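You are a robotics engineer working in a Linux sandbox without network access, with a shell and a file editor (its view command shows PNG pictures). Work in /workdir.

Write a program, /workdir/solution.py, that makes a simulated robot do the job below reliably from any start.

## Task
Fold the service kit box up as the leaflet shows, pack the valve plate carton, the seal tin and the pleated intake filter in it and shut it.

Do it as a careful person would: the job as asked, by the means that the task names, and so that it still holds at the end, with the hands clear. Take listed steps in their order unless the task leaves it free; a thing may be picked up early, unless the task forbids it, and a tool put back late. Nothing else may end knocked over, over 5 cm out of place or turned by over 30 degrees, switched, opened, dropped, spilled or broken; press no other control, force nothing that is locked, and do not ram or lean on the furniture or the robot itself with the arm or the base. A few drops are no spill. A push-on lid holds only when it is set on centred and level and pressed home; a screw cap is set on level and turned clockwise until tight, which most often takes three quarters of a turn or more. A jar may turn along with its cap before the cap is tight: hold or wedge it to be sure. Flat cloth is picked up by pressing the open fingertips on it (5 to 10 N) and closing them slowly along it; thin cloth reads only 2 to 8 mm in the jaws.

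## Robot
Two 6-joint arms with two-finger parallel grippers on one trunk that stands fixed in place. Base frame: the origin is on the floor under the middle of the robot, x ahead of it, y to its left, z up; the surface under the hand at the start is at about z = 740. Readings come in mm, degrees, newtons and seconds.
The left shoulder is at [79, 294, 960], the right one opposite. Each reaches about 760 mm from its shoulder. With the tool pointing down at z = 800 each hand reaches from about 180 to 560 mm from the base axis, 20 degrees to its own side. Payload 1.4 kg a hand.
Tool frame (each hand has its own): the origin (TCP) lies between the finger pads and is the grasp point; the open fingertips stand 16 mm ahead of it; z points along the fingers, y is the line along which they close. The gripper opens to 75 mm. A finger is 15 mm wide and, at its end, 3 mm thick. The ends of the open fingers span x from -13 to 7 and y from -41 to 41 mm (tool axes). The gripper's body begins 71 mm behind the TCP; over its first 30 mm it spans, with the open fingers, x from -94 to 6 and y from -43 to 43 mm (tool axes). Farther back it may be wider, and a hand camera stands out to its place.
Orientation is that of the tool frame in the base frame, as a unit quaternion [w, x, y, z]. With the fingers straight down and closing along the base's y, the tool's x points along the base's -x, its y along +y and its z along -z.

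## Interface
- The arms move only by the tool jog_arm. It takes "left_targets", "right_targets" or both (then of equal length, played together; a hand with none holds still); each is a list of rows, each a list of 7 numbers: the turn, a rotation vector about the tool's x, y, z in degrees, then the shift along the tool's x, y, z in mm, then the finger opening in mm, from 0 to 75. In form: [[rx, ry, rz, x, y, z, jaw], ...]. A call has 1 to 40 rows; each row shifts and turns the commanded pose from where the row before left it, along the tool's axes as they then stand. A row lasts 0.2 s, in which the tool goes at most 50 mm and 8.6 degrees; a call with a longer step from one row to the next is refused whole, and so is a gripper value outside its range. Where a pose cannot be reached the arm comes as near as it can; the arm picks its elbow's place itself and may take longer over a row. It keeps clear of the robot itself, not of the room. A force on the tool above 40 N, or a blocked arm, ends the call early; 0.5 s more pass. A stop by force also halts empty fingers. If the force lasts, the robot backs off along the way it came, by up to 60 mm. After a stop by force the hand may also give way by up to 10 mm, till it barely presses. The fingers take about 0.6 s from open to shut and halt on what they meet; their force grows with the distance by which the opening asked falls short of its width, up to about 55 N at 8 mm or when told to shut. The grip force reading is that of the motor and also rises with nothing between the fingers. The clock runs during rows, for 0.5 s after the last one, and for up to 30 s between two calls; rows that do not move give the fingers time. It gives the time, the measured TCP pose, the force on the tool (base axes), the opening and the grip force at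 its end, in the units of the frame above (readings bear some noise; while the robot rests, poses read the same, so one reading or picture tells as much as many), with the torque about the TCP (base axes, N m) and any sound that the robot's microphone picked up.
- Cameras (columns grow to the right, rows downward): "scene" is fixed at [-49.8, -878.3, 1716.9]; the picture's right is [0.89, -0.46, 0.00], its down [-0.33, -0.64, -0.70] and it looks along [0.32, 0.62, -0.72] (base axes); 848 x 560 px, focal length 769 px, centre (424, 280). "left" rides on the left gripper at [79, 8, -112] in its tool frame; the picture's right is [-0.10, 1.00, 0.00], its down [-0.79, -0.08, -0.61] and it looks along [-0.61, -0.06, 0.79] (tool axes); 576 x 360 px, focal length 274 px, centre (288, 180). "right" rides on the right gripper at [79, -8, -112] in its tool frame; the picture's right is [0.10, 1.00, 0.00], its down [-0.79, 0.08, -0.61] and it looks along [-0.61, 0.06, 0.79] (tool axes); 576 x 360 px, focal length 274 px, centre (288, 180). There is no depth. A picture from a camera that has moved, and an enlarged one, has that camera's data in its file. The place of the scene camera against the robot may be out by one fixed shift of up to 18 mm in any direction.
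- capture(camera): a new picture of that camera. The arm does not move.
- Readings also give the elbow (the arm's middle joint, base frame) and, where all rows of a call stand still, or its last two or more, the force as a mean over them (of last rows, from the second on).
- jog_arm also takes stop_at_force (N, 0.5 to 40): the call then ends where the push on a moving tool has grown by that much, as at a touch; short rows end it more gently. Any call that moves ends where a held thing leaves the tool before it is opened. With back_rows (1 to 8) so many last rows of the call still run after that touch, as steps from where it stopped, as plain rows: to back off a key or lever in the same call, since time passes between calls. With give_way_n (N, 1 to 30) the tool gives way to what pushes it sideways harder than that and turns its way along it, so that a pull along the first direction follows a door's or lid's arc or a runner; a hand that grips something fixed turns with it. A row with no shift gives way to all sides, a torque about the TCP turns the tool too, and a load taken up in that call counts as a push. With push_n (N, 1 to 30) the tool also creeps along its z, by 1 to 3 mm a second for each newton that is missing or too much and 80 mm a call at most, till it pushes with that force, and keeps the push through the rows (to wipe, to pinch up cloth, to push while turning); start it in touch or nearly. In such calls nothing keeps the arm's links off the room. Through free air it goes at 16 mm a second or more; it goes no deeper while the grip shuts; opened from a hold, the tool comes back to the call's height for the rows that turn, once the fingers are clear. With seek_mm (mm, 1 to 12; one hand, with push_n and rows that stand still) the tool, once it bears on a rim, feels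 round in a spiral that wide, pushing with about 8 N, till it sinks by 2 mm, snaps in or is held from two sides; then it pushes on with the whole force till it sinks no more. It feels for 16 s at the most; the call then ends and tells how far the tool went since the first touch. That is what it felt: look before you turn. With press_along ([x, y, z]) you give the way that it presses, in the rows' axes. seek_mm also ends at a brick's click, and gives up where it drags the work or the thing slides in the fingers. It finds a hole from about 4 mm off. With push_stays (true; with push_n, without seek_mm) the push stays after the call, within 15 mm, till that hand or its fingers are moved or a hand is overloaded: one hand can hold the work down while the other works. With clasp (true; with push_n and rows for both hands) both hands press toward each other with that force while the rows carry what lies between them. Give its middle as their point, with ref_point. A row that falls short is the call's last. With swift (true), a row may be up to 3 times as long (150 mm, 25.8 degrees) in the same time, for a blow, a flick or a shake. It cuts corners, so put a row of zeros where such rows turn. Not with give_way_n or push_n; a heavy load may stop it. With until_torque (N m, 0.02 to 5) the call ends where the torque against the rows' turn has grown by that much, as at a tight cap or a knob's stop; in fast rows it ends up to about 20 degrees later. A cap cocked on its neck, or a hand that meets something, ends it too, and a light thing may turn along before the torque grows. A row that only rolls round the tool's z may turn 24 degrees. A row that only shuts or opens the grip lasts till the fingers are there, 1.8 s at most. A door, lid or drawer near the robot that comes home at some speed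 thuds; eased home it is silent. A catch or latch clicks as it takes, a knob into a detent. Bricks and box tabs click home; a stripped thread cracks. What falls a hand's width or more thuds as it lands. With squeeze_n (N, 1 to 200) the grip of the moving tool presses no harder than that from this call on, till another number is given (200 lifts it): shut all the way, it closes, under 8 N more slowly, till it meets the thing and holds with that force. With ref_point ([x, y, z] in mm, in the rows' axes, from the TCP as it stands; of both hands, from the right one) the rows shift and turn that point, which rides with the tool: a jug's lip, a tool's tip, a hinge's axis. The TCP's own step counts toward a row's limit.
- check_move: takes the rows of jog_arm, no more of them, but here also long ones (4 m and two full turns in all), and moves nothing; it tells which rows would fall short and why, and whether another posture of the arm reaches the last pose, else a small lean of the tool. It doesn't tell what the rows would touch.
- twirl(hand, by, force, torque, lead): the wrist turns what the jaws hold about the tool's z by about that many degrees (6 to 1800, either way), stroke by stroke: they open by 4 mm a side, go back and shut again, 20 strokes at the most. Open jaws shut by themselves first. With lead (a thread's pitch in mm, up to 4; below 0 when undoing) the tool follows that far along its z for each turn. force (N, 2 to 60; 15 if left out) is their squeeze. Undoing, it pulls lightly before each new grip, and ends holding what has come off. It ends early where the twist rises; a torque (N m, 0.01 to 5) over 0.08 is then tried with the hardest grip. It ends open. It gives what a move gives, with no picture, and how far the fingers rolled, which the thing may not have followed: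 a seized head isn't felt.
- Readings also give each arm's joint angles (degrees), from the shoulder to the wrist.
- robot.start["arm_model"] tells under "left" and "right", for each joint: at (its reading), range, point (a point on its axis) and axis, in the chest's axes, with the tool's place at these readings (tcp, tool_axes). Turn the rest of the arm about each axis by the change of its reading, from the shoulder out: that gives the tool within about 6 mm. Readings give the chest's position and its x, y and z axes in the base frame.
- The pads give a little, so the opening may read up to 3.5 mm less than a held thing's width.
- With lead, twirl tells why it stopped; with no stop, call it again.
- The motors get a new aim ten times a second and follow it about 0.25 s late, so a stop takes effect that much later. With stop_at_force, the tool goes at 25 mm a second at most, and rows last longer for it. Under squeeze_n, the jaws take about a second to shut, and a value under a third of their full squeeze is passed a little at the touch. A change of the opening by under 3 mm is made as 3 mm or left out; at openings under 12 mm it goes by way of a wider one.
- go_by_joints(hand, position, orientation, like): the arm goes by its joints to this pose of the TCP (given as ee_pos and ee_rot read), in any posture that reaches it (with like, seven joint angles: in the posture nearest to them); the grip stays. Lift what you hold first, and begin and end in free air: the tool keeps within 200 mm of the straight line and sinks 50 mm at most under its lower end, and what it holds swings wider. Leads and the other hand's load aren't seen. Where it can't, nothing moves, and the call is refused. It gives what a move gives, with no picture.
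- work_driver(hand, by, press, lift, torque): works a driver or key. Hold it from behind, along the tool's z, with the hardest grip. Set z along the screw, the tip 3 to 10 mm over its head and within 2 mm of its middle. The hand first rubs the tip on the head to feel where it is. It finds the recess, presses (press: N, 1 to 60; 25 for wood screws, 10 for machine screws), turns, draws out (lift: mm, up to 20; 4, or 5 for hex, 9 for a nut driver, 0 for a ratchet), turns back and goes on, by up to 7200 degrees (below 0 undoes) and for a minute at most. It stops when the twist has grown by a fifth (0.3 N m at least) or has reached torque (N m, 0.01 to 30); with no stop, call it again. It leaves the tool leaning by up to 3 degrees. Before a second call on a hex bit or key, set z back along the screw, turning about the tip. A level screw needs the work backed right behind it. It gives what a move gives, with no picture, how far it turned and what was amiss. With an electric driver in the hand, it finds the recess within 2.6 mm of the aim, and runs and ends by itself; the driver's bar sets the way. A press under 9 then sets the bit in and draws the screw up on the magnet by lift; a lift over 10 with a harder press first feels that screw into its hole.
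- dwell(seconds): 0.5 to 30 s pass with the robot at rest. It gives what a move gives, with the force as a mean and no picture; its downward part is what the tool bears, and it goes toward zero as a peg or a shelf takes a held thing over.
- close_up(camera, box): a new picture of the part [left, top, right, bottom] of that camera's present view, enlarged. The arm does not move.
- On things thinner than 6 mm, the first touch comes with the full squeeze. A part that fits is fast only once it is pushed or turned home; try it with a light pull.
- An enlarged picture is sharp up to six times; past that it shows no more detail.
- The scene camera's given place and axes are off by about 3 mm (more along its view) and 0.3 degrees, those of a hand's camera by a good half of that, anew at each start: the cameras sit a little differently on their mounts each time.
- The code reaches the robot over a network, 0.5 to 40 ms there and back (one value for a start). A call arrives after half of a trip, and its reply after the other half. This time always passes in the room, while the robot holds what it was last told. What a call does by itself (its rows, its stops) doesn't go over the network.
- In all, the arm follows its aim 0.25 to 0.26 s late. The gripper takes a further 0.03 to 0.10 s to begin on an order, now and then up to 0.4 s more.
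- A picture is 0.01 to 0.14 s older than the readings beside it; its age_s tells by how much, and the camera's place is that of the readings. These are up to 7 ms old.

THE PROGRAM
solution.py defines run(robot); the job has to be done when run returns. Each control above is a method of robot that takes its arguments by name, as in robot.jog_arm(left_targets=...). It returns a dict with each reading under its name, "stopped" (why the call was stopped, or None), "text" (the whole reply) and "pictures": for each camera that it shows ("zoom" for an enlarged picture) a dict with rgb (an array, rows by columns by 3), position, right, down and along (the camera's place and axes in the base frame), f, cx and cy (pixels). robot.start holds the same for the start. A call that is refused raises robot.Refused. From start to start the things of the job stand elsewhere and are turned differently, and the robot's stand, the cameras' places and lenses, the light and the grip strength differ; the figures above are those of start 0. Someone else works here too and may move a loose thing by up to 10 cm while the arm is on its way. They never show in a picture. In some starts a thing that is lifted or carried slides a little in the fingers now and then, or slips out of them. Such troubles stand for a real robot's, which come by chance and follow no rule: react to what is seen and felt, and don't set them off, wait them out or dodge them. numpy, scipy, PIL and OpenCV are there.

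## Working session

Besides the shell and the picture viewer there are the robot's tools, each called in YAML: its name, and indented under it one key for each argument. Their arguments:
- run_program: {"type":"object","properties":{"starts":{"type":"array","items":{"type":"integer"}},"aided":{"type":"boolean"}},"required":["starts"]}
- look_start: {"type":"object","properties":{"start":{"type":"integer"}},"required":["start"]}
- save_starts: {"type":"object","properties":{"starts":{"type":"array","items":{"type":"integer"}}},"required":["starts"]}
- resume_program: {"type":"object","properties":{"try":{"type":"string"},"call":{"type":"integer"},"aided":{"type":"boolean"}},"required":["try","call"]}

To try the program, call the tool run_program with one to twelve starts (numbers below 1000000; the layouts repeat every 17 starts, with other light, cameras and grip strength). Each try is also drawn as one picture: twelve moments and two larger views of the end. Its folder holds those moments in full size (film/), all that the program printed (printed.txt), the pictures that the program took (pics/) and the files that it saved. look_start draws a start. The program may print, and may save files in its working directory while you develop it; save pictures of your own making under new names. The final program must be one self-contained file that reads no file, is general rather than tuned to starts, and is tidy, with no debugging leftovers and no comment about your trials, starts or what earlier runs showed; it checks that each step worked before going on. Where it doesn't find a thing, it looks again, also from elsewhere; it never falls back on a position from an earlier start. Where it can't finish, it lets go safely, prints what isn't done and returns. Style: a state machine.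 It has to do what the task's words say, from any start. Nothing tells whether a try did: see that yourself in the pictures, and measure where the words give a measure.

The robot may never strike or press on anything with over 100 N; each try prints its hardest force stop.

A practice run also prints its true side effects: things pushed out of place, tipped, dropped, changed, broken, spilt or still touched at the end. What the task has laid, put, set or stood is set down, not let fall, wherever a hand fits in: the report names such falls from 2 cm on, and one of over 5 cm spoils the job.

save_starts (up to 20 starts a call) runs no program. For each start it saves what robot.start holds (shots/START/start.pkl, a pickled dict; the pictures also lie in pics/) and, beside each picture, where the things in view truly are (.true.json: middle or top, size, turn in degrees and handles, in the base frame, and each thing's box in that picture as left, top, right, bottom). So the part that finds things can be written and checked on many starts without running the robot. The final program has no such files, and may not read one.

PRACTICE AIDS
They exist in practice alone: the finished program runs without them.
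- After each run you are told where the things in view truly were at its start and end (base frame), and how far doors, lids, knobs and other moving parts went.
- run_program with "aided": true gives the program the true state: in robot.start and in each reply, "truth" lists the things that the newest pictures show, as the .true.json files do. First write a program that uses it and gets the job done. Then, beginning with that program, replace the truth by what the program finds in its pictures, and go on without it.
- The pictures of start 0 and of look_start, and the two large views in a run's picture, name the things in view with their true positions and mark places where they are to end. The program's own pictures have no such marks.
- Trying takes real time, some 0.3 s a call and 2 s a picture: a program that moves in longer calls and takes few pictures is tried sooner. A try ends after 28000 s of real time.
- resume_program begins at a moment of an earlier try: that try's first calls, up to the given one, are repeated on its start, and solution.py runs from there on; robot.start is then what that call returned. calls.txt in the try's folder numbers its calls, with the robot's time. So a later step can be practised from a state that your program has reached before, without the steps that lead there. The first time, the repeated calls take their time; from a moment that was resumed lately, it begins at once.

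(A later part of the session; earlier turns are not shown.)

```bash
cd /workdir; sed -n 360,700p src/p5.py
```

```text
    @property
    def home(self):
        """The place where the hands best reach what is still to be folded."""
        far_side = self.belief.angles[signed('side', -self.near)]
        return np.array([366 if far_side < 45 else 386, -25 * self.near, 90 + 90 * self.near])

    def at_home(self, exactly):
        x, y, yaw = self.belief.place - self.home
        return abs(x) < (12 if exactly else 40) and abs(y) < (25 if exactly else 35) and abs(wrap(yaw)) < 8

    def wall_way(self, name, hand, z, jaw):
        return Station(self, hand, name, 35 * self.own_side(hand), 15).way(4, z, 5, 0, jaw)

    def easiest_drag(self, names):
        def ease(name, hand):
            way = self.wall_way(name, hand, 27, 50)
            there = way.moved(on_table(*self.home) @ inverse(self.belief.box))
            return self.arms[hand].ease(way, way.raised(50), there)

        return max(itertools.product(sorted(names), HANDS), key=lambda pair: ease(*pair))

    def drag(self, name, hand):
        """Take the box by a standing side and slide it home."""
        self.approach(hand, self.wall_way(name, hand, 75, 50))
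        self.go(hand, self.wall_way(name, hand, 27, 50), rest=1)
        require(0.5 < self.rig.grip(hand, 0, 30) < 8, 'the fingers missed the side')
        self.belief.disturb(6, 3, self.home)
        self.go(hand, self.arms[hand].way().raised(4), self.wall_way(name, hand, 31, 0),
                self.wall_way(name, hand, 27, 0), speed=15, swing=4, rest=2)
        self.rig.grip(hand, 50)
        self.go(hand, self.wall_way(name, hand, 80, 50), rest=2)
        self.look(hand)

    # ------------------------------------------------------------ ears and front wall

    def turn_ear(self, end, sign):
        """Take a standing ear from above and turn it in about its crease."""
        name, side = signed(f'{end} ear', sign), signed('side', sign)
        hand, hold, stop, toward = ((self.rear, Hold(24 * self.near, -30, 33), 155, 1) if end == 'back'
                                    else (self.front, Hold(0, 150, 15), 138, -1))
        near, now = sign == self.near, self.belief.angles[name]
        first = now  # the wrist may not reach round to the ear as it stands

        def way(angle, z=31, jaw=0, wall=88):
            spot = apply(panel_frames({side: wall, name: angle})[name],
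                         [sign * (85 + min(z, 45)), toward * (104 if near else 112), CARD / 2])
            camera = toward * panel_frames({side: wall, name: max(angle, first)})[name][:2, 1]
            lean, camera = (-12 * camera, -camera) if near else ((0, 0), camera)
            return self.way([*spot[:2], z], lean, camera, jaw=jaw)

        while first < now + 40 and self.arms[hand].ease(way(now)) < 3:
            first += 5
        self.approach(hand, way(now, 65, 44, self.belief.angles[side]), hold)
        wall, now = min(88, self.belief.angles[side] + 4), self.belief.angles[name]
        self.go(hand, way(now, 31, 44, wall), speed=15, rest=1)
        self.go(hand, way((now + max(now, first)) / 2, 31, 25, wall + 2))
        self.belief.doubt({name: (0, 100)})
        require(0.5 < self.rig.grip(hand, 0, 25) < 9, 'the fingers missed the ear')
        self.go(hand, *map(way, np.linspace(max(now, first), stop, 9)), swing=8, rest=2)
        self.rig.wait(4)
        require(self.arms[hand].gap > 0.5, 'the ear has slipped out')
        rest = 0.62 * (stop - 10)
        self.belief.expect({name: rest}, 2, sure=True)
        self.go(hand, *map(way, np.linspace(stop, rest + 3, 4)[1:]), *[way(rest + 3, 31, 30, wall)] * 3,
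                way(rest + 3, 70, 30, wall), swing=8, speed=20, squeeze_n=200)

    def rock(self):
        """Tip the box up by a front ear, so that the table bends the front wall's crease."""
        hand, sign = self.front, self.near

        def way(seat, tip=0, z=34, jaw=0, push=0):
            """seat presses the side upright and the ear's foot on the bottom."""
            motion = (about([0, -71.6, 0], [tip, 0, 0]) @ about([sign * 86.5, 0, 1.5], [0, -sign * seat, 0])
                      @ about([sign * 88, -68, 0], [0, 0, -0.3 * sign * seat]))
            tool = self.way([sign * 47, -72, z], frame=self.belief.box @ motion).tool
            return Way(tool, push=(0, 0, -push), jaw=jaw)

        self.approach(hand, way(0, z=74, jaw=40))
        self.go(hand, way(0, jaw=40), speed=15, rest=1)
        require(0.5 < self.rig.grip(hand, 0, 30) < 9, 'the fingers missed the ear')
        self.go(hand, way(14), way(14, push=8), swing=4, rest=1)
        self.belief.doubt({'front': (0, 45)})
        self.belief.disturb(4, 2)
        self.put_back = lambda: self.go(hand, way(14), speed=15, swing=4)
        for tip in (10, 20, 30, 38):
            self.go(hand, way(14, tip, push=8), speed=15, swing=3)
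        self.rig.wait(3)
        self.belief.expect({'front': 16}, 6)
        self.go(hand, *[way(14, tip, push=8) for tip in (30, 23, 15, 8, 0)], way(14), way(4),
                speed=20, swing=5, rest=1)
        self.put_back = None
        self.rig.grip(hand, 40)
        self.go(hand, way(4, z=84, jaw=40), rest=2)
        self.look(hand)

    def curl(self):
        """With the front wall held flat, bend the crease at its top."""
        hand = self.front

        def way(y, z, push=(0, 0), lean=34):
            return self.way([-10 * self.near, y, z], (0, -lean), push=(0, *push), jaw=0)

        self.approach(hand, way(-202, 45))
        if self.belief.angles['front'] <= 10:
            return
        self.go(hand, way(-187, 10), way(-164, 10), speed=12, rest=2)
        self.hold(self.rear, Hold(19 * self.near, -99, 28), 16)
        self.belief.doubt({'front': (0, 30), 'top': (0, 80)})
        self.go(hand, way(-156, 14, (2, 1)), way(-146, 24, (4, 2)), way(-134, 33, (5, 1)), speed=5)
        for y, z in ((-122, 37), (-112, 35), (-106, 32)):
            self.rig.track(hand, way(y, z, lean=38), 9)
        self.rig.wait(3)
        self.belief.expect({'front': 12, 'top': 60, 'inner': 3}, 5)
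        self.go(hand, way(-142, 34), way(-167, 25), speed=15)

    def hook(self):
        """Take the inner wall from above and bend it in; a pull keeps the softer crease from giving."""
        hand = self.front

        def way(angle, crease, along=12, jaw=0, pull=0):
            box, crease = self.belief.box, np.array([3 * self.near, *crease])
            tips = crease + along * np.array([0, -cos(angle), sin(angle)])
            tool = self.way(tips, (0, angle - 90)).tool @ about(TIP, [0, -26, 0])
            return Way(tool, apply(inverse(tool) @ box, crease), box[:3, :3] @ [0, -pull, -pull / 8], jaw)

        def resting(along, jaw):
            angle = self.belief.angles
            crease = apply(panel_frames(angle)['inner'], [0, -126.6, CARD / 2])[1:]
            return way(angle['front'] + angle['top'] + angle['inner'], crease, along, jaw)

        self.approach(hand, resting(75, 44), Hold(0, 150, 15))
        if self.belief.angles['top'] <= 35:
            return
        self.go(hand, resting(12, 44), speed=15, rest=1)
        require(0.5 < self.rig.grip(hand, 0, 30) < 9, 'the fingers missed the inner wall')
        self.rig.grip(hand, 0)
        self.belief.doubt({'front': (0, 30), 'top': (30, 80), 'inner': (0, 60)})
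        self.go(hand, way(88, (-120, 10), pull=8), swing=4)
        self.go(self.rear, self.arms[self.rear].way(self.belief.box[:3, :3] @ [0, 7, -23]))
        for angle, pull in ((100, 12), (110, 13), (118, 14.2), (125, 15.8), (131, 17.5), (137, 19.5)):
            self.go(hand, way(angle, (-120, 10), pull=pull), swing=3)
        self.rig.wait(3)
        self.belief.expect({'front': 8, 'top': 56, 'inner': 27}, 5)
        self.go(hand, way(110, (-121, 11), pull=8), resting(12, 0), swing=4, rest=1)
        self.rig.grip(hand, 44)
        self.go(hand, resting(75, 44), rest=2)

    def roll(self):
        """One fingertip raises the front wall, the other turns the inner wall down over the ears."""
        hand, arm = self.front, self.arms[self.front]

        def lift(front, force=0):
            wall, normal = np.array([[-cos(front), sin(front)], [-sin(front), -cos(front)]])
            y, z = (-71.6, 1.5) + np.interp(front, [10, 40, 85], [45, 40, 34]) * wall + 4 * normal
            return self.way([8 * self.near, y, max(z, 4)], (0, -36 - front / 12),
                            push=(0, *(-force * normal)), jaw=75, finger=(0, -1))

        def way(tip, other, push=(0, 0)):
            run, rise = np.subtract(tip, other)
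            return self.way([8 * self.near, *tip], (0, -slope(rise, run)), push=(0, *push),
                            jaw=math.hypot(run, rise), finger=(0, 1))

        def before(front, y, z=0):
            return lift(front).moved(pose(np.eye(3), self.belief.box[:3, :3] @ [0, -y, z]))

        self.approach(hand, before(10, 55, 66), Hold(25 * self.near, 14, 24))
        first = self.belief.angles['front']
        self.go(hand, before(first, 50, 18), before(first, 22), speed=15, rest=2)
        self.rig.settle(hand)
        self.belief.doubt({'front': (0, 90), 'top': (15, 75), 'inner': (20, 75)})
        self.go(hand, before(first, 6), lift(first + 5, 2), speed=5)
        self.go(hand, lift(first + 20, 4), speed=5)
        for front in np.arange(first + 35, 78, 15):
            self.rig.track(hand, lift(front), 8)
        self.rig.track(hand, lift(83), 8, tries=3)
        ahead = arm.push @ self.belief.box[:3, 1]
        self.go(hand, way((-39, 70), (-80, 34), (ahead, -1)), speed=5, squeeze_n=9)
        self.go(hand, way((-38, 56), (-79, 32), (ahead - 3, -4)), speed=5)
        for push in range(6, 20, 3):
            self.go(hand, way((-38, 40), (-78, 29), (0, -push)), speed=5, rest=1)
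            if arm.spot[2] < TABLE + 42:
                break
        self.go(hand, way((-44, 27), (-77, 24), (0, -8)), speed=5)
        self.go(hand, self.astride(-61, 20, 29, 8), self.astride(-61, 7, 28, 9), speed=4, rest=1)
        require(arm.spot[2] < TABLE + 24, 'the inner wall does not go down')
        self.pinch()

    def astride(self, y, z, jaw, push=0):
        return self.way([8 * self.near, y, z], (0, -3), push=(0, 0, -push), jaw=jaw)

    def pinch(self):
        """Squeeze the double wall shut, then ease off and stroke its tabs down into their slots."""
        hand = self.front
        self.go(hand, self.astride(-63, 9, 27))
        self.rig.grip(hand, 0, 30)
        self.rig.grip(hand, 0)
        self.go(hand, self.astride(-69, 8, 0), rest=2)
        require(5 < self.arms[hand].gap < 12, 'the double wall does not shut')
        self.rig.grip(hand, 6)
        self.rig.grip(hand, 9.3)
        self.go(hand, self.astride(-69, 2, 9.3, 12), speed=3, rest=2)
        self.go(hand, self.astride(-69, 8, 9.3))
        self.rig.grip(hand, 36)
        self.go(hand, self.astride(-69, 90, 36))
        self.expect_locked()

    def expect_locked(self):
        walls = 'front', 'top', 'inner', 'side+', 'side-', 'front ear+', 'front ear-'
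        self.belief.expect(dict.fromkeys(walls, 90), 2, sure=True)

    def seat(self):
        """Press on the double wall till its tabs click home; if they do not, pinch it again."""
        hand = self.front

        def way(z, push=0):
            return self.way([0, -65.5, z], camera=(0, -1), push=(0, 0, -push), jaw=0)

        self.approach(hand, way(80))
        self.go(hand, way(60), rest=2)
        self.rig.settle(hand)
        self.go(hand, way(52), way(52, 10), way(52, 22), speed=5, rest=3)
        self.go(hand, way(52), way(85))
        if not self.seated:
            self.hover(hand, self.astride(-63, 75, 40))
            self.go(hand, self.astride(-63, 9, 40), speed=12, rest=1)
            self.pinch()

    # ------------------------------------------------------------ back wall and lid

    def tip(self):
        """Tip the box over backward by its double wall, so that the table bends the back wall up."""
        hand = self.rear

        def way(angle, load=1.0):
            box, down = self.belief.box, load * np.interp(angle, [0, 50], [4, 9])
            tool = self.way([0, -68, 25], frame=box @ about([0, 71.6, 1.5], [-angle, 0, 0])).tool
            return Way(tool, apply(inverse(tool) @ box, [0, 71.6 + 200 / down, 0]),
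                       box[:3, :3] @ [0, 0.3 * down, -down])

        self.approach(hand, self.way([0, -68, 75], jaw=50))
        self.go(hand, self.way([0, -68, 25], jaw=50), speed=15, rest=1)
        require(6 < self.rig.grip(hand, 0, 30) < 13, 'the fingers missed the double wall')
        self.rig.grip(hand, 0)
        self.belief.doubt({'back': (0, 50)})
        self.belief.disturb(4, 2)
        self.put_back = lambda: self.go(hand, self.way([0, -68, 25]), speed=15, swing=4)
        for angle in (10, 25, 40, 55, 72):
            self.go(hand, way(angle), speed=15, swing=5)
        self.rig.wait(4)
        self.belief.expect({'back': 28, 'lid': 1}, 4)
        self.go(hand, *[way(angle, 0.4) for angle in (58, 43, 29, 14, 0)], speed=18, rest=1)
        self.go(hand, self.way([0, -68, 25]))
        self.put_back = None
        self.rig.grip(hand, 50)
        self.go(hand, self.way([0, -68, 90], jaw=50), rest=2)
        self.look(hand)

    def behind(self, y, z, lean, push):
        """The open rear hand, its lower fingertip behind the back wall and its upper over the lid."""
        return self.way([0, y, z], (0, lean), push=(0, *push), jaw=58, finger=(0, 1))

    def shut(self):
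        self.raise_back()
        self.tuck()
        self.park(self.rear)
        self.rig.wait(3)
        self.belief.expect({'back': 88, 'lid': 91, 'flap': 88, 'wing+': 92, 'wing-': 92}, 3)
        self.belief.disturb(8, 2)
        self.go(self.front, self.upright(300, 130 * self.near, 200), rest=2)
        self.look(self.front)

    def raise_back(self):
        """One hand pins the double wall; the other raises the back wall and leans the lid in."""
        def pin(y, z, push=(0, 0)):
            return self.way([0, y, z], (0, -42), push=(0, *push), jaw=0)

        self.approach(self.front, pin(-87, 85))
        self.go(self.front, pin(-66, 66), speed=20, rest=2)
        self.rig.settle(self.front)
        self.go(self.front, pin(-66, 53), pin(-66, 53, (0, -6)), speed=4, rest=1)
        self.go(self.front, pin(-66, 53, (3, -18)))
        require(self.arms[self.front].spot[2] > TABLE + 45, 'the finger slid off the double wall')
        self.hover(self.rear, self.behind(290, 110, 56, (0, 0)))
        self.go(self.rear, self.behind(290, 20, 56, (0, 0)), speed=30, rest=1)
        self.belief.doubt({'back': (20, 92), 'lid': (0, 96)})
        path = (233, 20, 0), (193, 57, -1), (148, 46, -1), (108, 40, -3), (70, 38, -6)
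        self.go(self.rear, *[self.behind(y, z, 56, (push, -1)) for y, z, push in path], speed=10)
        self.go(self.rear, self.behind(70, 37, 50, (-6, -3)), self.behind(71, 37, 46, (-3, -4)),
                speed=10, swing=3)
        self.go(self.front, pin(-66, 53), pin(-86, 68), pin(-126, 103), speed=15)

    def tuck(self):
        """One finger leads the lid down while the other turns the flap in behind the double wall."""
        front, rear = self.front, self.rear

        def way(y, z, lean, push=(0, 0)):
            return self.way([8 * self.near, y, z], (0, -lean), push=(0, *push), jaw=45, finger=(0, -1))

        def back(lean, push):
            return self.behind(71, 37, lean, (-push, -4))

        flap = panel_frames({'back': 90, 'lid': 63, 'flap': self.belief.angles['flap']})['flap']
        y, z = apply(flap, [0, 280, 0])[1:] + [-8, 1]
        lean = math.degrees(math.asin(np.clip((65.5 - 0.51 * y - z) / 45, -0.5, 0.7)))
        self.go(front, way(-150, 165, 20), way(y, 165, lean), way(y, 135, lean))
        self.go(front, way(y, z, lean), speed=12, rest=2)
        self.rig.settle(front)
        self.belief.doubt({'flap': (10, 100)})
        self.rig.move({front: [way(y + 8, z - 1, lean, (1, 0)), way(-60, z - 4, 14, (2.5, 0)),
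                               way(-53, 91, 15, (3.3, 0))],
                       rear: [back(46, 3), back(46, 5)]}, speed=5, rest=1)
        self.rig.track(front, way(-53, 91, 15), 4.5, tries=2, tolerance=3)
        push = self.arms[front].push @ self.belief.box[:3, 1]
        self.rig.move({front: [way(-54, 73, 14, (push, -1)), way(-55, 60, 10, (push, -2))],
                       rear: [back(42, 5), back(37, 5)]}, speed=6, rest=1)
        tucked = self.arms[front].spot[2] < TABLE + 72
        if tucked:
            self.rig.move({front: [way(-65, 61, 10, (1, -2)), way(-79, 62, 10, (0, -2))],
                           rear: [back(37, 3), back(37, 2)]}, speed=5)
            self.go(front, way(-77, 57, 3, (0, -4)), way(-75, 51, 1, (0, -8)), speed=5, rest=2)
            self.go(rear, self.behind(71, 37, 37, (0, 0)), self.behind(131, 67, 37, (0, 0)))
            self.go(front, way(-75, 51, 1), way(-90, 140, 1))
        else:
            self.go(front, way(-70, 90, 15), way(-150, 165, 20), speed=12)
            self.go(rear, self.behind(71, 37, 46, (0, 0)), self.behind(200, 60, 56, (0, 0)), speed=12)
        self.belief.expect({'back': 75, 'lid': 65}, 10)
        require(tucked, 'the flap has caught on the double wall')


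def run(robot):
    Job(robot).run()
```

```bash
cd /workdir; for s in 5 13 15 16; do echo "#### $s"; grep "^==\|TROUBLE" runs/098_start$s/log.txt | cut -c1-200 | tail -32; done
```

```text
#### 5
== 0 t=0 survey
== 6 t=4 pry side+ right
== 25 t=34 fold side+ right
== 56 t=91 drag side+ left
== 65 t=111 pry side- right
== 86 t=144 fold side- right
== 124 t=208 turn_ear back -1
== 145 t=249 turn_ear back 1
== 153 t=272 turn_ear front -1
== 170 t=313 turn_ear front 1
== 178 t=333 rock
== 193 t=360 curl
== 207 t=385 hook
TROUBLE 232 stopped in row 1 (left hand): the arm was blocked; the commanded pose is now the measured one
== 244 t=442 hook
TROUBLE 268 stopped in row 1 (left hand): the arm was blocked; the commanded pose is now the measured one
== 280 t=495 hook
TROUBLE 304 stopped in row 1 (left hand): the arm was blocked; the commanded pose is now the measured one
== 316 t=548 hook
TROUBLE 341 stopped in row 1 (left hand): the arm was blocked; the commanded pose is now the measured one
== 353 t=602 drag side- right
== 362 t=618 hook
TROUBLE 389 stopped in row 1 (left hand): the arm was blocked; the commanded pose is now the measured one
== 401 t=675 hook
TROUBLE 426 stopped in row 1 (left hand): the arm was blocked; the commanded pose is now the measured one
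== 438 t=728 fold side+ left
#### 13
== 99 t=163 drag side+ left
== 108 t=181 pry side- left
== 125 t=206 fold side- left
== 159 t=266 turn_ear back 1
== 174 t=302 turn_ear back -1
== 182 t=324 turn_ear front 1
== 198 t=364 turn_ear front -1
== 206 t=385 rock
== 221 t=412 curl
== 238 t=440 hook
== 264 t=484 roll
== 301 t=532 pry wing- left
== 324 t=571 pry wing+ left
== 345 t=598 pry flap left
== 365 t=627 fold wing- left
== 401 t=682 fold wing+ left
== 435 t=726 fold flap left
== 455 t=759 tip
== 472 t=792 pack carton items [('carton', '512,-350,-1'), ('tin', '530,340,180'), ('filter', '350,400,110')]
TROUBLE 488 the box has moved
== 515 t=855 pack carton items [('carton', '510,-356,176'), ('tin', '524,348,0'), ('filter', '345,401,0')]
== 536 t=889 pack tin items [('tin', '524,348,0'), ('filter', '345,401,0')]
TROUBLE 539 the tin is not where it was
== 550 t=910 pack tin items [('tin', '527,345,0'), ('filter', '304,138,0')]
TROUBLE 553 the tin is not where it was
== 564 t=930 pack tin items [('tin', '527,344,0'), ('filter', '304,136,0')]
TROUBLE 567 the tin is not where it was
== 578 t=950 pack tin items [('tin', '529,342,0'), ('filter', '306,139,0')]
TROUBLE 581 the tin is not where it was
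== 595 t=974 pack tin items [('tin', '523,341,0'), ('filter', '310,139,0')]
TROUBLE 598 the tin is not where it was
== 615 t=1000 pack tin items [('tin', '524,348,0'), ('filter', '306,137,0')]
#### 15
== 0 t=0 survey
== 6 t=4 pry side+ right
== 25 t=35 fold side+ right
TROUBLE 45 the left hand cannot reach [464.  53. 748.]
== 48 t=64 fold side+ right
TROUBLE 48 the left hand cannot reach [471.  49. 782.]
== 52 t=70 fold side+ right
TROUBLE 52 the left hand cannot reach [471.  49. 782.]
== 56 t=76 fold side+ right
TROUBLE 56 the left hand cannot reach [471.  49. 782.]
== 60 t=82 fold side+ right
TROUBLE 60 the left hand cannot reach [471.  49. 782.]
== 64 t=88 fold side+ right
TROUBLE 64 the left hand cannot reach [471.  49. 782.]
== 68 t=94 fold side+ right
#### 16
== 106 t=172 fold side- right
== 140 t=231 turn_ear back -1
== 156 t=268 turn_ear back 1
== 164 t=290 turn_ear front -1
== 180 t=330 turn_ear front 1
== 188 t=351 rock
== 203 t=378 curl
== 218 t=404 hook
== 245 t=448 roll
== 283 t=501 seat
== 305 t=538 drag side- right
== 314 t=554 pry wing+ right
== 335 t=582 pry wing- right
== 354 t=607 pry flap right
== 371 t=632 fold wing+ right
== 404 t=683 fold wing- right
== 437 t=725 fold flap right
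== 461 t=762 tip
== 478 t=796 pack carton items [('carton', '546,-423,65'), ('tin', '531,221,0'), ('filter', '530,320,110')]
== 500 t=833 pack tin items [('tin', '531,221,0'), ('filter', '530,320,110')]
TROUBLE 510 the left hand cannot reach [428. -54. 920.]
== 527 t=874 pack tin items [('tin', '527,225,0'), ('filter', '351,-22,0')]
TROUBLE 542 the left hand cannot reach [436. -56. 896.]
== 544 t=901 pack tin items [('tin', '527,226,0'), ('filter', '351,-22,0')]
TROUBLE 544 the left hand cannot reach [451. -42. 914.]
== 546 t=905 pack tin items [('tin', '527,226,0'), ('filter', '351,-22,0')]
TROUBLE 546 the left hand cannot reach [451. -42. 914.]
== 548 t=909 pack tin items [('tin', '527,226,0'), ('filter', '351,-22,0')]
TROUBLE 548 the left hand cannot reach [451. -42. 914.]
== 550 t=914 pack tin items [('tin', '527,226,0'), ('filter', '351,-22,0')]
TROUBLE 550 the left hand cannot reach [451. -42. 914.]
== 552 t=918 pack tin items [('tin', '527,226,0'), ('filter', '351,-22,0')]
```

```bash
cd /workdir; cat dev/tail.py; cat dev/st.sh; cat dev/clr.py | head -60
```

```text
# ---- development tail: logs to files, snapshots, resume
import sys, pickle, glob, traceback, time
RESUME=None; STOP=None; HOOK=None; EXTRA=None
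TRUE={'front':'front wall','top':'wall top','inner':'inner wall','back':'back wall','lid':'lid','flap':'lid flap','side+':'right side','side-':'left side','front ear+':'right front ear','front ear-':'left front ear','back ear+':'right back ear','back ear-':'left back ear','wing+':'right lid wing','wing-':'left lid wing'}
LONG={'carton':'valve plate carton','tin':'seal tin','filter':'pleated intake filter'}
class Dev:
    n=0; truth={}; shown={}; job=None; log=None; snaps={}; looks={}; clock=0; states=0; troubles=[]; moves=[]
def out(*a): print(*a,file=Dev.log,flush=True)
def I(v): return ','.join(f'{x:.0f}' for x in v).replace('-0,','0,')
def brief(n): return n.replace('front ear','fe').replace('back ear','be')
def tang(): return {k:Dev.truth[n]['now'] for k,n in TRUE.items() if n in Dev.truth}
def changes():
    o=''; now={k:np.array([v]) for k,v in tang().items()}
    for k,n in {'box':'service kit box',**LONG}.items():
        t=Dev.truth.get(n)
        if t: now[k]=np.array([*t['centre'],t['yaw']%360 if k=='box' else t['tilt']])
        if abs(v-Dev.shown.get(k,0)).max()>(2.5 if len(v)>1 else 1.9): Dev.shown[k]=v; o+=f' {brief(k)}={I(v)}'
    return o
class Proxy:
    def __init__(s,robot): s.r=robot; s.start=robot.start; s.Refused=robot.Refused; s.take(robot.start)
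    def take(s,r):
        for t in r.get('truth',[]): Dev.truth[t['name'].replace('service kit box ','')]=t
        Dev.clock=r.get('clock',Dev.clock)
    def __getattr__(s,name):
        def f(**k):
            r=getattr(s.r,name)(**k); Dev.n+=1; s.take(r)
            odd=[l for l in r['text'].split('\n') if l and name in('jog_arm','dwell','go_by_joints') and not re.match(r'(left|right)(_| joints allow)|chest|clock|stops so',l)]
            if odd: out('  TEXT',Dev.n,*[re.sub(r'approached as far as the arm can|; the commanded pose is now the measured one|\(the readings.*?\)','',l) for l in odd])
            return r
        return f
def caller():
    f=sys._getframe(2); names=[]
    while f:
        if f.f_code.co_name in vars(Job) or f.f_code.co_name in('hold','park','survey'): names.append(f'{f.f_code.co_name}:{f.f_lineno}')
        f=f.f_back
    return names[0] if names else '?'
def logged(name):
    real=getattr(Rig,name)
    def f(s,first,*a,**k):
        try: return real(s,first,*a,**k)
        finally:
            B=Dev.job.belief.box; o=f' {Dev.n} {caller()}'+('' if name=='move' else ' '+name)
            for h in (first if name=='move' else [first] if name!='wait' else []):
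                arm=s.arms[h]; p=apply(arm.tool(arm.joints),arm.point); o+=f' {h[0]}[{I(apply(inverse(B),p))}] e[{I((p-arm.way().spot)@B[:3,:3])}]'+(f' f[{I(arm.push@B[:3,:3])}]'+(f'F{arm.force:.0f}' if norm(arm.push)>9 else '') if arm.push.any() else '')+f' g{arm.gap:.0f}'
                if not arm.push.any() and abs(arm.sent-arm.joints).max()>4: o+=f' lag[{I(arm.sent-arm.joints)}]'
            out(o+' |'+changes())
            if HOOK: HOOK(Dev.job,o)
    setattr(Rig,name,f)
for _n in('move','grip','wait'): logged(_n)
def _update(s,picture,wide=False,real=Belief.update):
    arm=s.arms[picture.hand]; doubted=[n for d in s.doubts.values() for n in d]; t0=time.time()
    Dev.looks[Dev.n,picture.hand]=copy.deepcopy(dict(belief={k:v for k,v in vars(s).items() if k!='arms'},arm={k:v for k,v in vars(arm).items() if k!='chain'},true=tang()))
    ok=real(s,picture,wide); r,w=picture.agreement(*s.view(picture,s.state)); t=Dev.truth.get('service kit box'); T=tang()
    o=f"  look {Dev.n} {picture.hand[0]} {'' if ok else 'FAILED '}{r.sum()}/{w.sum()}"+(f" box{I(np.r_[s.place[:2]-t['centre'][:2],wrap(s.place[2]-t['yaw'])])}" if t else f' at {I(s.place)}')
    o+=''.join(f' {brief(n)}={v:.0f}'+(f'({T[n]:.0f})' if n in T else '') for n,v in s.angles.items() if n in doubted or abs(v-T.get(n,v))>6)
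    out(o+(f' {time.time()-t0:.0f}s' if time.time()-t0>2 else '')); return ok
Belief.update=_update
def zoom(job,p,half=100):
    c=Dev.scene; d=apply(job.belief.box,p)-c['position']; z=d@c['along']; u=np.array([c['cx']+c['f']*(d@c['right'])/z,c['cy']+c['f']*(d@c['down'])/z]); k=min(half*c['f']/norm(d),270)
    x=np.clip(u[0],k*1.5,848-k*1.5); y=np.clip(u[1],k,560-k); job.rig.call('close_up',camera='scene',box=[int(b) for b in (x-k*1.5,y-k,x+k*1.5,y+k)])
def snapshot(job):
    Dev.snaps[Dev.n]=pickle.dumps(dict(job={k:({h:tuple(d) if isinstance(d,tuple) else d for h,d in v.items()} if k=='doing' else v) for k,v in vars(job).items() if k not in('rig','arms','belief','put_back')},belief={k:v for k,v in vars(job.belief).items() if k!='arms'},
        arms={h:{k:v for k,v in vars(a).items() if k!='chain'} for h,a in job.arms.items()},chains={h:vars(a.chain) for h,a in job.arms.items()},scene=Dev.scene,clicks=job.rig.clicks))
def _next(s,real=Job.next_state):
    with contextlib.suppress(Exception): snapshot(s)
    state=real(s); name=state and ' '.join(map(str,[state[0].__name__,*state[1:]])); Dev.states+=1
    out(f'== {Dev.n} t={Dev.clock:.0f} {name}'+(f' items {[(k,I(v)) for k,v in s.items.items()]}' if state and state[0].__name__ in('move_aside','pack') else ''))
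    if STOP and state and STOP(s,name): return None
    return state
Job.next_state=_next
def _recover(s,real=Job.recover):
    out('TROUBLE',Dev.n,sys.exc_info()[1]); Dev.troubles.append(1); real(s)
Job.recover=_recover
def run(robot):
    Dev.log=open('log.txt','w'); robot=Proxy(robot)
    if RESUME:
        best=None
        for f in sorted(f for r in RESUME.split(',') for f in glob.glob(f'/workdir/runs/{r}*/snaps.pkl')):
            S=pickle.load(open(f,'rb'))
            for k,v in S.items():
                A=pickle.loads(v)['arms']; e=sum(norm(A[h]['reading'][:3,3]-robot.start[h+'_ee_pos']) for h in HANDS)
                if not best or e<best[0]-1e-6: best=e,f,S,k
        snaps=best[2]; Dev.n=best[3]; d=pickle.loads(snaps[Dev.n]); Dev.scene=d['scene']; out('RESUME',best[1],Dev.n,round(best[0],2))
        job=Job.__new__(Job); job.rig=Rig.__new__(Rig); job.rig.robot=robot; job.arms=job.rig.arms={}; job.put_back=None; job.rig.clicks=d.get('clicks',0); d['job'].pop('seated',0)
        for h in HANDS:
            a=job.arms[h]=Arm.__new__(Arm); a.lost=False; a.force=0; vars(a).update(d['arms'][h]); a.chain=Chain.__new__(Chain); vars(a.chain).update(d['chains'][h])
        job.belief=Belief(job.arms); vars(job.belief).update(d['belief']); vars(job).update(d['job']); Dev.snaps={k:v for k,v in snaps.items() if k<=Dev.n}
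    else:
        job=Job(robot); Dev.scene={k:v for k,v in robot.start['pictures']['scene'].items() if k!='rgb'}
    Dev.job=job
    if hasattr(type(robot.r),'bind'): robot.r.bind(job)
    try:
        if EXTRA: EXTRA(job)
        else: job.run()
    except Exception: traceback.print_exc(file=sys.stdout); traceback.print_exc(file=Dev.log)
    try: snapshot(job); pickle.dump(Dev.snaps,open('snaps.pkl','wb')); pickle.dump(Dev.looks,open('looks.pkl','wb'))
    except Exception as e: print('dev:',e)
    out('END',Dev.n,Dev.clock,{brief(k):round(v) for k,v in tang().items()}); print('end: calls',Dev.n,'clock',Dev.clock,'states',Dev.states)
#!/bin/bash
# st.sh RUN_START pattern [nth]: the log of the nth state matching pattern
awk -v p="$2" -v n="${3:-1}" '/^== /{on=0; if($0~p && ++k==n) on=1} on' /workdir/runs/$1*/log.txt | cut -c1-${W:-150}
import sys,os,pickle,glob
os.makedirs('/tmp/dry',exist_ok=True); os.chdir('/tmp/dry')
exec(open('/workdir/solution.py').read())
def load(run,n):
    S=pickle.load(open(glob.glob(f'/workdir/runs/{run}*/snaps.pkl')[0],'rb')); d=pickle.loads(S[n])
    job=Job.__new__(Job); job.rig=Rig.__new__(Rig); job.arms=job.rig.arms={}; job.put_back=None; job.rig.clicks=0; d['job'].pop('seated',0)
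    for h in HANDS:
        a=job.arms[h]=Arm.__new__(Arm); a.lost=False; vars(a).update(d['arms'][h]); a.chain=Chain.__new__(Chain); vars(a.chain).update(d['chains'][h])
    job.belief=Belief(job.arms); vars(job.belief).update(d['belief']); vars(job).update(d['job']); return job
```

```bash
cd /workdir; W=190 dev/st.sh 098_start5 hook 1; W=190 dev/st.sh 098_start6 hook 1;  W=190 dev/st.sh 098_start7 hook 3
```

```text
== 207 t=385 hook
 208 park:1019 r[57,353,171] e[0,0,1] g75 | front=13 box=357,-16,742,180
 209 hook:1637 l[3,-122,19] e[0,-1,1] g45 |
 210 hold:1051 r[5,153,70] e[5,3,-5] g0 |
  look 211 r 138/0 box4,-15,-2 front=14(13) top=58(62)
 212 hold:1052 r[3,150,23] e[3,0,-1] g0 |
 214 hold:1054 r[1,151,4] e[1,1,1] f[0,-1,-6] g0 |
 215 hold:1055 r[2,151,2] e[2,1,-1] f[0,-2,-20]F22 g0 |
 216 hook:1637 l[2,-122,18] e[-1,-1,-1] g45 |
  look 217 l 236/0 box4,-15,-2
 218 hook:1640 l[2,-120,20] e[-1,0,0] g45 |
 219 hook:1641 grip l[1,-120,21] e[-2,0,0] g2 |
 220 hook:1642 grip l[1,-120,21] e[-2,0,0] g2 |
 221 hook:1644 l[0,-126,11] e[-3,-6,1] f[0,-8,-1] g2 | front=1 top=78 inner=8
 222 hook:1645 r[3,155,1] e[3,5,-2] f[0,7,-23]F24 g0 |
  TEXT 223 stopped in row 4 (left hand): the arm was blocked
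  TEXT 226 stopped in row 2 (left hand): the arm was blocked
  TEXT 229 stopped in row 1 (left hand): the arm was blocked
  TEXT 232 stopped in row 1 (left hand): the arm was blocked
 232 hook:1647 l[0,-121,11] e[0,0,0] g2 | top=91
TROUBLE 232 stopped in row 1 (left hand): the arm was blocked; the commanded pose is now the measured one
 233 withdraw:1243 l[-1,-124,12] e[-1,-3,1] g22 | front=9 top=73 inner=2
 234 park:1019 l[84,-410,176] e[-1,-1,6] g74 |
 236 withdraw:1243 r[1,142,7] e[1,-7,4] g20 |
 237 park:1019 r[60,352,170] e[2,1,-0] g75 | top=62
 239 survey:1078 l[116,-256,251] e[1,1,1] g74 r[100,204,252] e[1,1,2] g75 |
 242 survey:1078 l[11,-259,248] e[1,1,-2] g74 r[-5,200,248] e[1,1,-2] g75 |
  look 244 l 331/0 box4,-13,-2 front=12(11) top=59(62) inner=2(1)
  look 244 r 320/0 box5,-15,-2
  look 244 l 205/5 box5,-14,-2
  look 244 r 163/0 box5,-15,-2
== 202 t=372 hook
 203 park:1019 r[36,356,172] e[-4,0,2] g75 | front=13 box=366,-33,742,175
 204 hook:1637 l[7,-121,18] e[4,0,-0] g44 |
 205 hold:1051 r[1,149,74] e[1,-1,-1] g0 |
  look 206 r 150/0 box-6,5,0 front=14(13) top=58(62)
 207 hold:1052 r[1,149,24] e[1,-1,-0] g0 |
 208 hold:1054 r[1,149,5] e[1,-1,2] f[0,-1,-6] g0 |
 209 hold:1055 r[1,150,3] e[1,0,0] f[0,-2,-20]F24 g0 |
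 210 hook:1637 l[5,-121,16] e[2,-1,-2] g44 |
  look 211 l 228/2 box-6,4,0
 212 hook:1640 l[4,-122,17] e[1,-2,-3] g44 |
 213 hook:1641 grip l[3,-119,18] e[0,1,-2] g2 |
 214 hook:1642 grip l[3,-119,18] e[0,1,-2] g2 |
 215 hook:1644 l[4,-124,9] e[1,-4,-1] f[0,-8,-1] g2 | front=3 top=77 inner=7
 216 hook:1645 r[3,153,2] e[3,4,-1] f[0,7,-23]F26 g0 |
 218 hook:1647 l[5,-125,9] e[2,-5,-1] f[0,-12,-2]F7 g2 | top=86 inner=11
 219 hook:1647 l[5,-125,9] e[2,-5,-1] f[0,-13,-2]F9 g2 | top=95
 220 hook:1647 l[5,-124,10] e[2,-4,-0] f[0,-14,-2]F8 g2 | front=1 top=102 inner=14
 221 hook:1647 l[5,-124,10] e[2,-4,-0] f[0,-16,-2]F10 g2 | top=106 inner=17
 222 hook:1647 l[4,-124,10] e[1,-4,-0] f[0,-18,-2]F11 g2 | inner=24
 223 hook:1647 l[5,-126,10] e[2,-6,0] f[0,-20,-2]F11 g2 | top=98 inner=38
 224 hook:1648 wait | top=82 inner=54
 225 hook:1650 l[2,-122,15] e[-1,0,0] g2 | front=7 top=58 inner=27
 226 hook:1651 grip l[2,-122,14] e[-1,0,0] g44 |
 227 hook:1652 l[1,-121,15] e[-2,1,1] g44 |
== 297 t=514 hook
 298 park:1019 r[53,360,169] e[0,1,-1] g75 |
 299 hook:1637 l[4,-122,18] e[1,-1,1] g44 |
 300 hold:1051 r[-1,151,76] e[-1,1,1] g0 |
  look 301 r 147/4 box8,-2,-0
 302 hold:1052 r[-2,151,26] e[-2,1,2] g0 |
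 304 hold:1054 r[0,150,5] e[0,0,2] f[0,-1,-6] g0 |
 305 hold:1055 r[0,151,4] e[0,1,1] f[0,-2,-20]F23 g0 |
 306 hook:1637 l[2,-118,19] e[-1,2,2] g44 |
  look 307 l 187/0 box7,-3,-0
 308 hook:1640 l[3,-121,18] e[0,0,-0] g44 |
 309 hook:1641 grip l[2,-120,17] e[-1,1,-1] g2 |
 310 hook:1642 grip l[2,-120,17] e[-1,1,-1] g2 |
 311 hook:1644 l[2,-125,9] e[-1,-5,-1] f[0,-8,-1] g2 | front=1 top=80 inner=7
 312 hook:1645 r[2,154,2] e[2,5,-1] f[0,7,-23]F27 g0 |
 314 hook:1647 l[2,-126,10] e[-1,-6,0] f[0,-12,-1]F7 g2 | top=89 inner=11
 315 hook:1647 l[1,-124,12] e[-2,-4,2] f[0,-13,-2]F9 g2 | top=97
 316 hook:1647 l[1,-124,13] e[-2,-4,3] f[0,-14,-2]F8 g2 | top=103 inner=14
 317 hook:1647 l[1,-123,13] e[-2,-3,3] f[0,-16,-2]F10 g2 | top=108
 318 hook:1647 l[1,-124,14] e[-2,-4,4] f[0,-17,-2]F11 g2 | inner=22
 319 hook:1647 l[2,-124,15] e[-1,-4,5] f[0,-19,-2]F12 g2 | top=104 inner=32
 320 hook:1648 wait | top=84 inner=53
 321 hook:1650 l[2,-122,14] e[-1,0,-1] g2 | front=5 top=60 inner=27
 322 hook:1651 grip l[2,-122,14] e[-1,0,-1] g44 |
 323 hook:1652 l[0,-120,14] e[-3,2,-0] g44 |
```

```bash
cd /workdir; W=200 dev/st.sh 098_start15 "survey" 1;  W=200 dev/st.sh 098_start15 "fold" 1; W=200 dev/st.sh 098_start15 "fold" 2
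```

```text
== 0 t=0 survey
 1 survey:1078 l[-144,229,255] e[1,-1,5] g75 r[-145,-229,252] e[0,1,2] g75 | box=455,34,741,154 carton=340,-411,749,0 tin=300,337,750,0 filter=535,376,751,0
 4 survey:1078 l[-41,231,248] e[-1,1,-2] g75 r[-38,-229,247] e[2,1,-3] g75 |
  look 6 l 236/0 box20,-3,1
  look 6 r 258/0 box-5,-16,-4
  look 6 l 288/0 box-2,-18,-4
  look 6 r 257/0 box-1,-20,-3
  look 6 l 173/0 box-2,-19,-2
  look 6 r 174/0 box-2,-20,-2
== 25 t=35 fold side+ right
 26 fold:1454 r[142,45,67] e[2,3,-1] g75 |
 27 hold:1051 l[27,-30,75] e[-1,2,0] g0 |
  look 28 l 134/0 box-2,-26,-2 side+=14(12)
  TEXT 29 left hand out of reach, : row 2 (row 2: the arm would meet the other arm; short by 15.0 mm and 0.0 degrees)
 30 hold:1052 r[144,43,66] e[2,2,-2] g75 |
 31 hold:1052 l[28,-32,27] e[0,0,3] g0 |
  TEXT 35 left hand out of reach, : row 7 (row 7: the arm would meet the other arm; short by 10.0 mm and 1.0 degrees)
 36 hold:1054 r[145,47,65] e[2,6,-3] g75 |
 37 hold:1054 l[27,-30,4] e[-1,2,1] f[0,1,-6] g0 |
  TEXT 38 left hand out of reach, : row 2 (row 2: the arm would meet the other arm; short by 3.0 mm and 0.0 degrees)
 39 hold:1055 r[145,45,64] e[2,4,-4] g75 |
 40 hold:1055 l[28,-30,2] e[0,2,-1] f[0,4,-20]F23 g0 |
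  TEXT 41 right hand out of reach, : row 2 (row 2: the arm would meet the other arm; short by 6.0 mm and 3.0 degrees)
 42 fold:1454 l[30,-30,0] e[2,2,-3] f[0,4,-20]F23 g0 |
  TEXT 43 right hand out of reach, : row 2 (row 2: the arm would meet the other arm; short by 4.0 mm and 6.0 degrees)
 44 fold:1454 l[34,-29,-9] e[22,4,-5] f[0,4,-20]F21 g0 |
  TEXT 45 right hand out of reach, : row 1 (row 1: the arm would meet the other arm; short by 2.0 mm and 3.0 degrees)
 45 fold:1454 l[28,-30,0] e[16,4,5] f[0,4,-20]F22 g0 |
 45 fold:1454 r[142,37,68] e[-1,-4,0] g75 |
TROUBLE 45 the left hand cannot reach [464.  53. 748.]
  TEXT 46 right hand out of reach, : row 1 (row 1: the arm would meet the other arm; short by 2.0 mm and 4.0 degrees)
 46 withdraw:1243 l[28,-30,0] e[16,4,5] f[0,4,-20]F23 g0 |
 46 withdraw:1243 r[142,39,67] e[0,-2,-1] g75 |
 46 park:1019 l[28,-30,0] e[16,4,5] f[0,4,-20]F23 g0 |
  TEXT 47 right hand out of reach, : row 1 (row 1: the arm would meet the other arm; short by 4.0 mm and 8.0 degrees)
 47 withdraw:1243 l[27,-30,0] e[16,4,4] f[0,4,-20]F23 g0 |
 47 withdraw:1243 r[142,39,67] e[0,-2,-1] g75 |
 48 withdraw:1243 l[20,-24,12] e[8,10,16] g20 lag[0,2,-1,-4,3,-1] |
 48 park:1019 l[20,-24,12] e[8,10,16] g20 lag[0,2,-1,-4,3,-1] |
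 48 park:1019 l[20,-24,12] e[8,10,16] g20 lag[0,2,-1,-4,3,-1] |
== 48 t=64 fold side+ right
 48 park:1019 l[20,-24,12] e[8,10,16] g20 lag[0,2,-1,-4,3,-1] |
TROUBLE 48 the left hand cannot reach [471.  49. 782.]
 49 withdraw:1243 l[19,-19,16] e[7,14,21] g39 lag[-1,2,-1,-4,3,-1] |
 49 park:1019 l[19,-19,16] e[7,14,21] g39 lag[-1,2,-1,-4,3,-1] |
  TEXT 50 right hand out of reach, : row 1 (row 1: the arm would meet the other arm; short by 3.0 mm and 5.0 degrees)
 50 withdraw:1243 l[18,-20,16] e[7,14,20] g39 lag[-1,2,0,-4,3,-1] |
 50 withdraw:1243 r[143,39,68] e[0,-2,-0] g75 |
 51 withdraw:1243 l[19,-14,18] e[7,20,22] g59 lag[-1,2,-1,-4,5,-1] |
 51 park:1019 l[19,-14,18] e[7,20,22] g59 lag[-1,2,-1,-4,5,-1] |
  TEXT 52 right hand out of reach, : row 1 (row 1: the arm would meet the other arm; short by 3.0 mm and 6.0 degrees)
 52 withdraw:1243 l[13,-14,23] e[1,20,27] g59 lag[-1,2,1,-4,5,-1] |
 52 withdraw:1243 r[144,40,67] e[1,-1,-1] g75 |
 52 park:1019 l[13,-14,23] e[1,20,27] g59 lag[-1,2,1,-4,5,-1] |
```

```bash
cd /workdir; ls runs/098_start5; sed -n 218,236p runs/098_start5/calls.txt | cut -c1-260; cat dev/dry.py | head -80
```

```text
calls.txt
film
film.png
log.txt
looks.pkl
pics
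printed.txt
snaps.pkl
solution.py
218 405.8 s jog_arm
219 408.6 s jog_arm
220 409.9 s jog_arm
221 411.2 s jog_arm
222 412.2 s jog_arm
223 414.1 s jog_arm
224 415.4 s jog_arm
225 416.8 s jog_arm
226 418.2 s jog_arm
227 419.5 s jog_arm
228 420.9 s jog_arm
229 422.1 s jog_arm
230 423.6 s jog_arm
231 424.9 s jog_arm
232 426.1 s jog_arm
233 427.3 s jog_arm
234 431.2 s jog_arm
235 432.0 s go_by_joints
236 434.1 s jog_arm
# dry run of solution.py (dev build) on ideal kinematics: dry.py START [dx dy]
import sys,os,json,pickle
os.makedirs('/tmp/dry',exist_ok=True); os.chdir('/tmp/dry')
exec(open('/workdir/solution.py').read())
class Fake:
    Refused=KeyError
    def __init__(s,st):
        s.start=pickle.load(open(f'/workdir/shots/{st}/start.pkl','rb')); s.t=0; s.warn={}
        s.start['truth']=[t for f in glob.glob(f'/workdir/shots/{st}/pics/*.true.json') for t in json.load(open(f))['things']]
    def bind(s,job): s.g=job; s.T={h:a.command.copy() for h,a in job.arms.items()}; s.q={h:a.joints.copy() for h,a in job.arms.items()}; s.jaw={h:a.jaw for h,a in job.arms.items()}
    def reply(s):
        r={'text':'heard: click'*(9.3 in s.jaw.values()),'stopped':None,'clock':s.t,'pictures':{}}
        for h in HANDS:
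            a=s.g.arms[h]; w=a.wanted; T=a.chain.forward(w); x,y,z,k=Rotation.from_matrix(T[:3,:3]).as_quat(); q=np.zeros(7); q[Chain.MOVING]=w
            r.update({h+'_ee_pos':T[:3,3],h+'_ee_rot':[k,x,y,z],h+'_joint angles':q,h+'_force':a.push,h+'_finger_gap':s.jaw[h] or 55})
        return r
    def jog_arm(s,left_targets=None,right_targets=None,**kw):
        R={h:r for h,r in zip(HANDS,(left_targets,right_targets)) if r}; worst={}
        for i in range(len(next(iter(R.values())))):
            for h,rows in R.items():
                r=rows[i]; assert norm(r[:3])<8.6 and norm(r[3:6])<50; s.T[h]=s.T[h]@pose(turn(r[:3]),r[3:6]); s.jaw[h]=r[6]; k=s.g.arms[h].chain; s.q[h],e=k.solve(s.T[h],s.q[h])
                m=np.minimum(s.q[h]-k.low,k.high-s.q[h])
                if m.min()<3: worst[h[0]+f' J{m.argmin()+1}']=1
                if s.q[h][2]<30: worst[h[0]+' J3']=min(round(s.q[h][2]),worst.get(h[0]+' J3',99))
                x,y,z=apply(s.T[h],Arm.BULK[:,:3]).T; c=np.linalg.norm(np.maximum([x-158,abs(y)-436,abs(z-848)-23],0),axis=0)-Arm.BULK[:,3]
                if c.min()<10: worst[h[0]+' plate']=min(round(c.min()),worst.get(h[0]+' plate',99))
            d=min(norm(apply(s.T['left'],[-43.6,0,-a])-apply(s.T['right'],[-43.6,0,-b])) for a in (170,240) for b in (170,240))
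            if d<165: worst['guard']=min(round(d),worst.get('guard',999))
            s.t+=.2
        s.t+=.5
        if worst:
            out('   !!',worst)
            for k,v in worst.items(): key=(LAST[0],k); s.warn[key]=min(v,s.warn.get(key,999))
        return s.reply()
    def dwell(s,seconds): s.t+=seconds; return s.reply()
    def capture(s,camera): r=s.reply(); r['pictures'][camera]=s.start['pictures'][camera]; return r
    def close_up(s,**k): return s.reply()
LAST=['']
def require(ok,why):
    if not ok and ('reach' in why or 'get to' in why): raise Trouble(why)
def upd(s,p,wide=False):
    p.joints=s.arms[p.hand].joints
    if not s.found: t=Dev.truth['service kit box']; s.state[s.PLACE]=*np.add(t['centre'][:2],OFF),t['yaw']; s.found=True
    return True
def sight(s,name):
    t=Dev.truth.get(LONG[name],dict(centre=[350,300],yaw=0)); return [(Dev.job.items.get(name,np.array([*t['centre'][:2],t['yaw']])),100)]
def nx(s,real=Job.next_state):
    st=real(s); LAST[0]=st and ' '.join(map(str,[st[0].__name__,*st[1:]])); s.bare[8:55,:]=s.bare[55:115,:]=True; SEQ.append(LAST[0]); return st
Belief.update=upd; Picture.sightings=sight; true_mount=lambda m,p:m; Job.next_state=nx; Arm.GIVE=0; Arm.learn_friction=lambda s,b:None
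OFF=[float(x) for x in sys.argv[2:4]] or [0,0]
for st in sys.argv[1].split(','):
    Dev.n=0; Dev.truth={}; Dev.shown={}; Dev.states=0; SEQ=[]; f=Fake(st); print('==',st,end=' '); run(f)
    print('  ',[x for x in SEQ if x and re.match('move|drag|pry side',x)]); print('  ',' ; '.join(f'{a}: {b} {v}' for (a,b),v in f.warn.items()))
```

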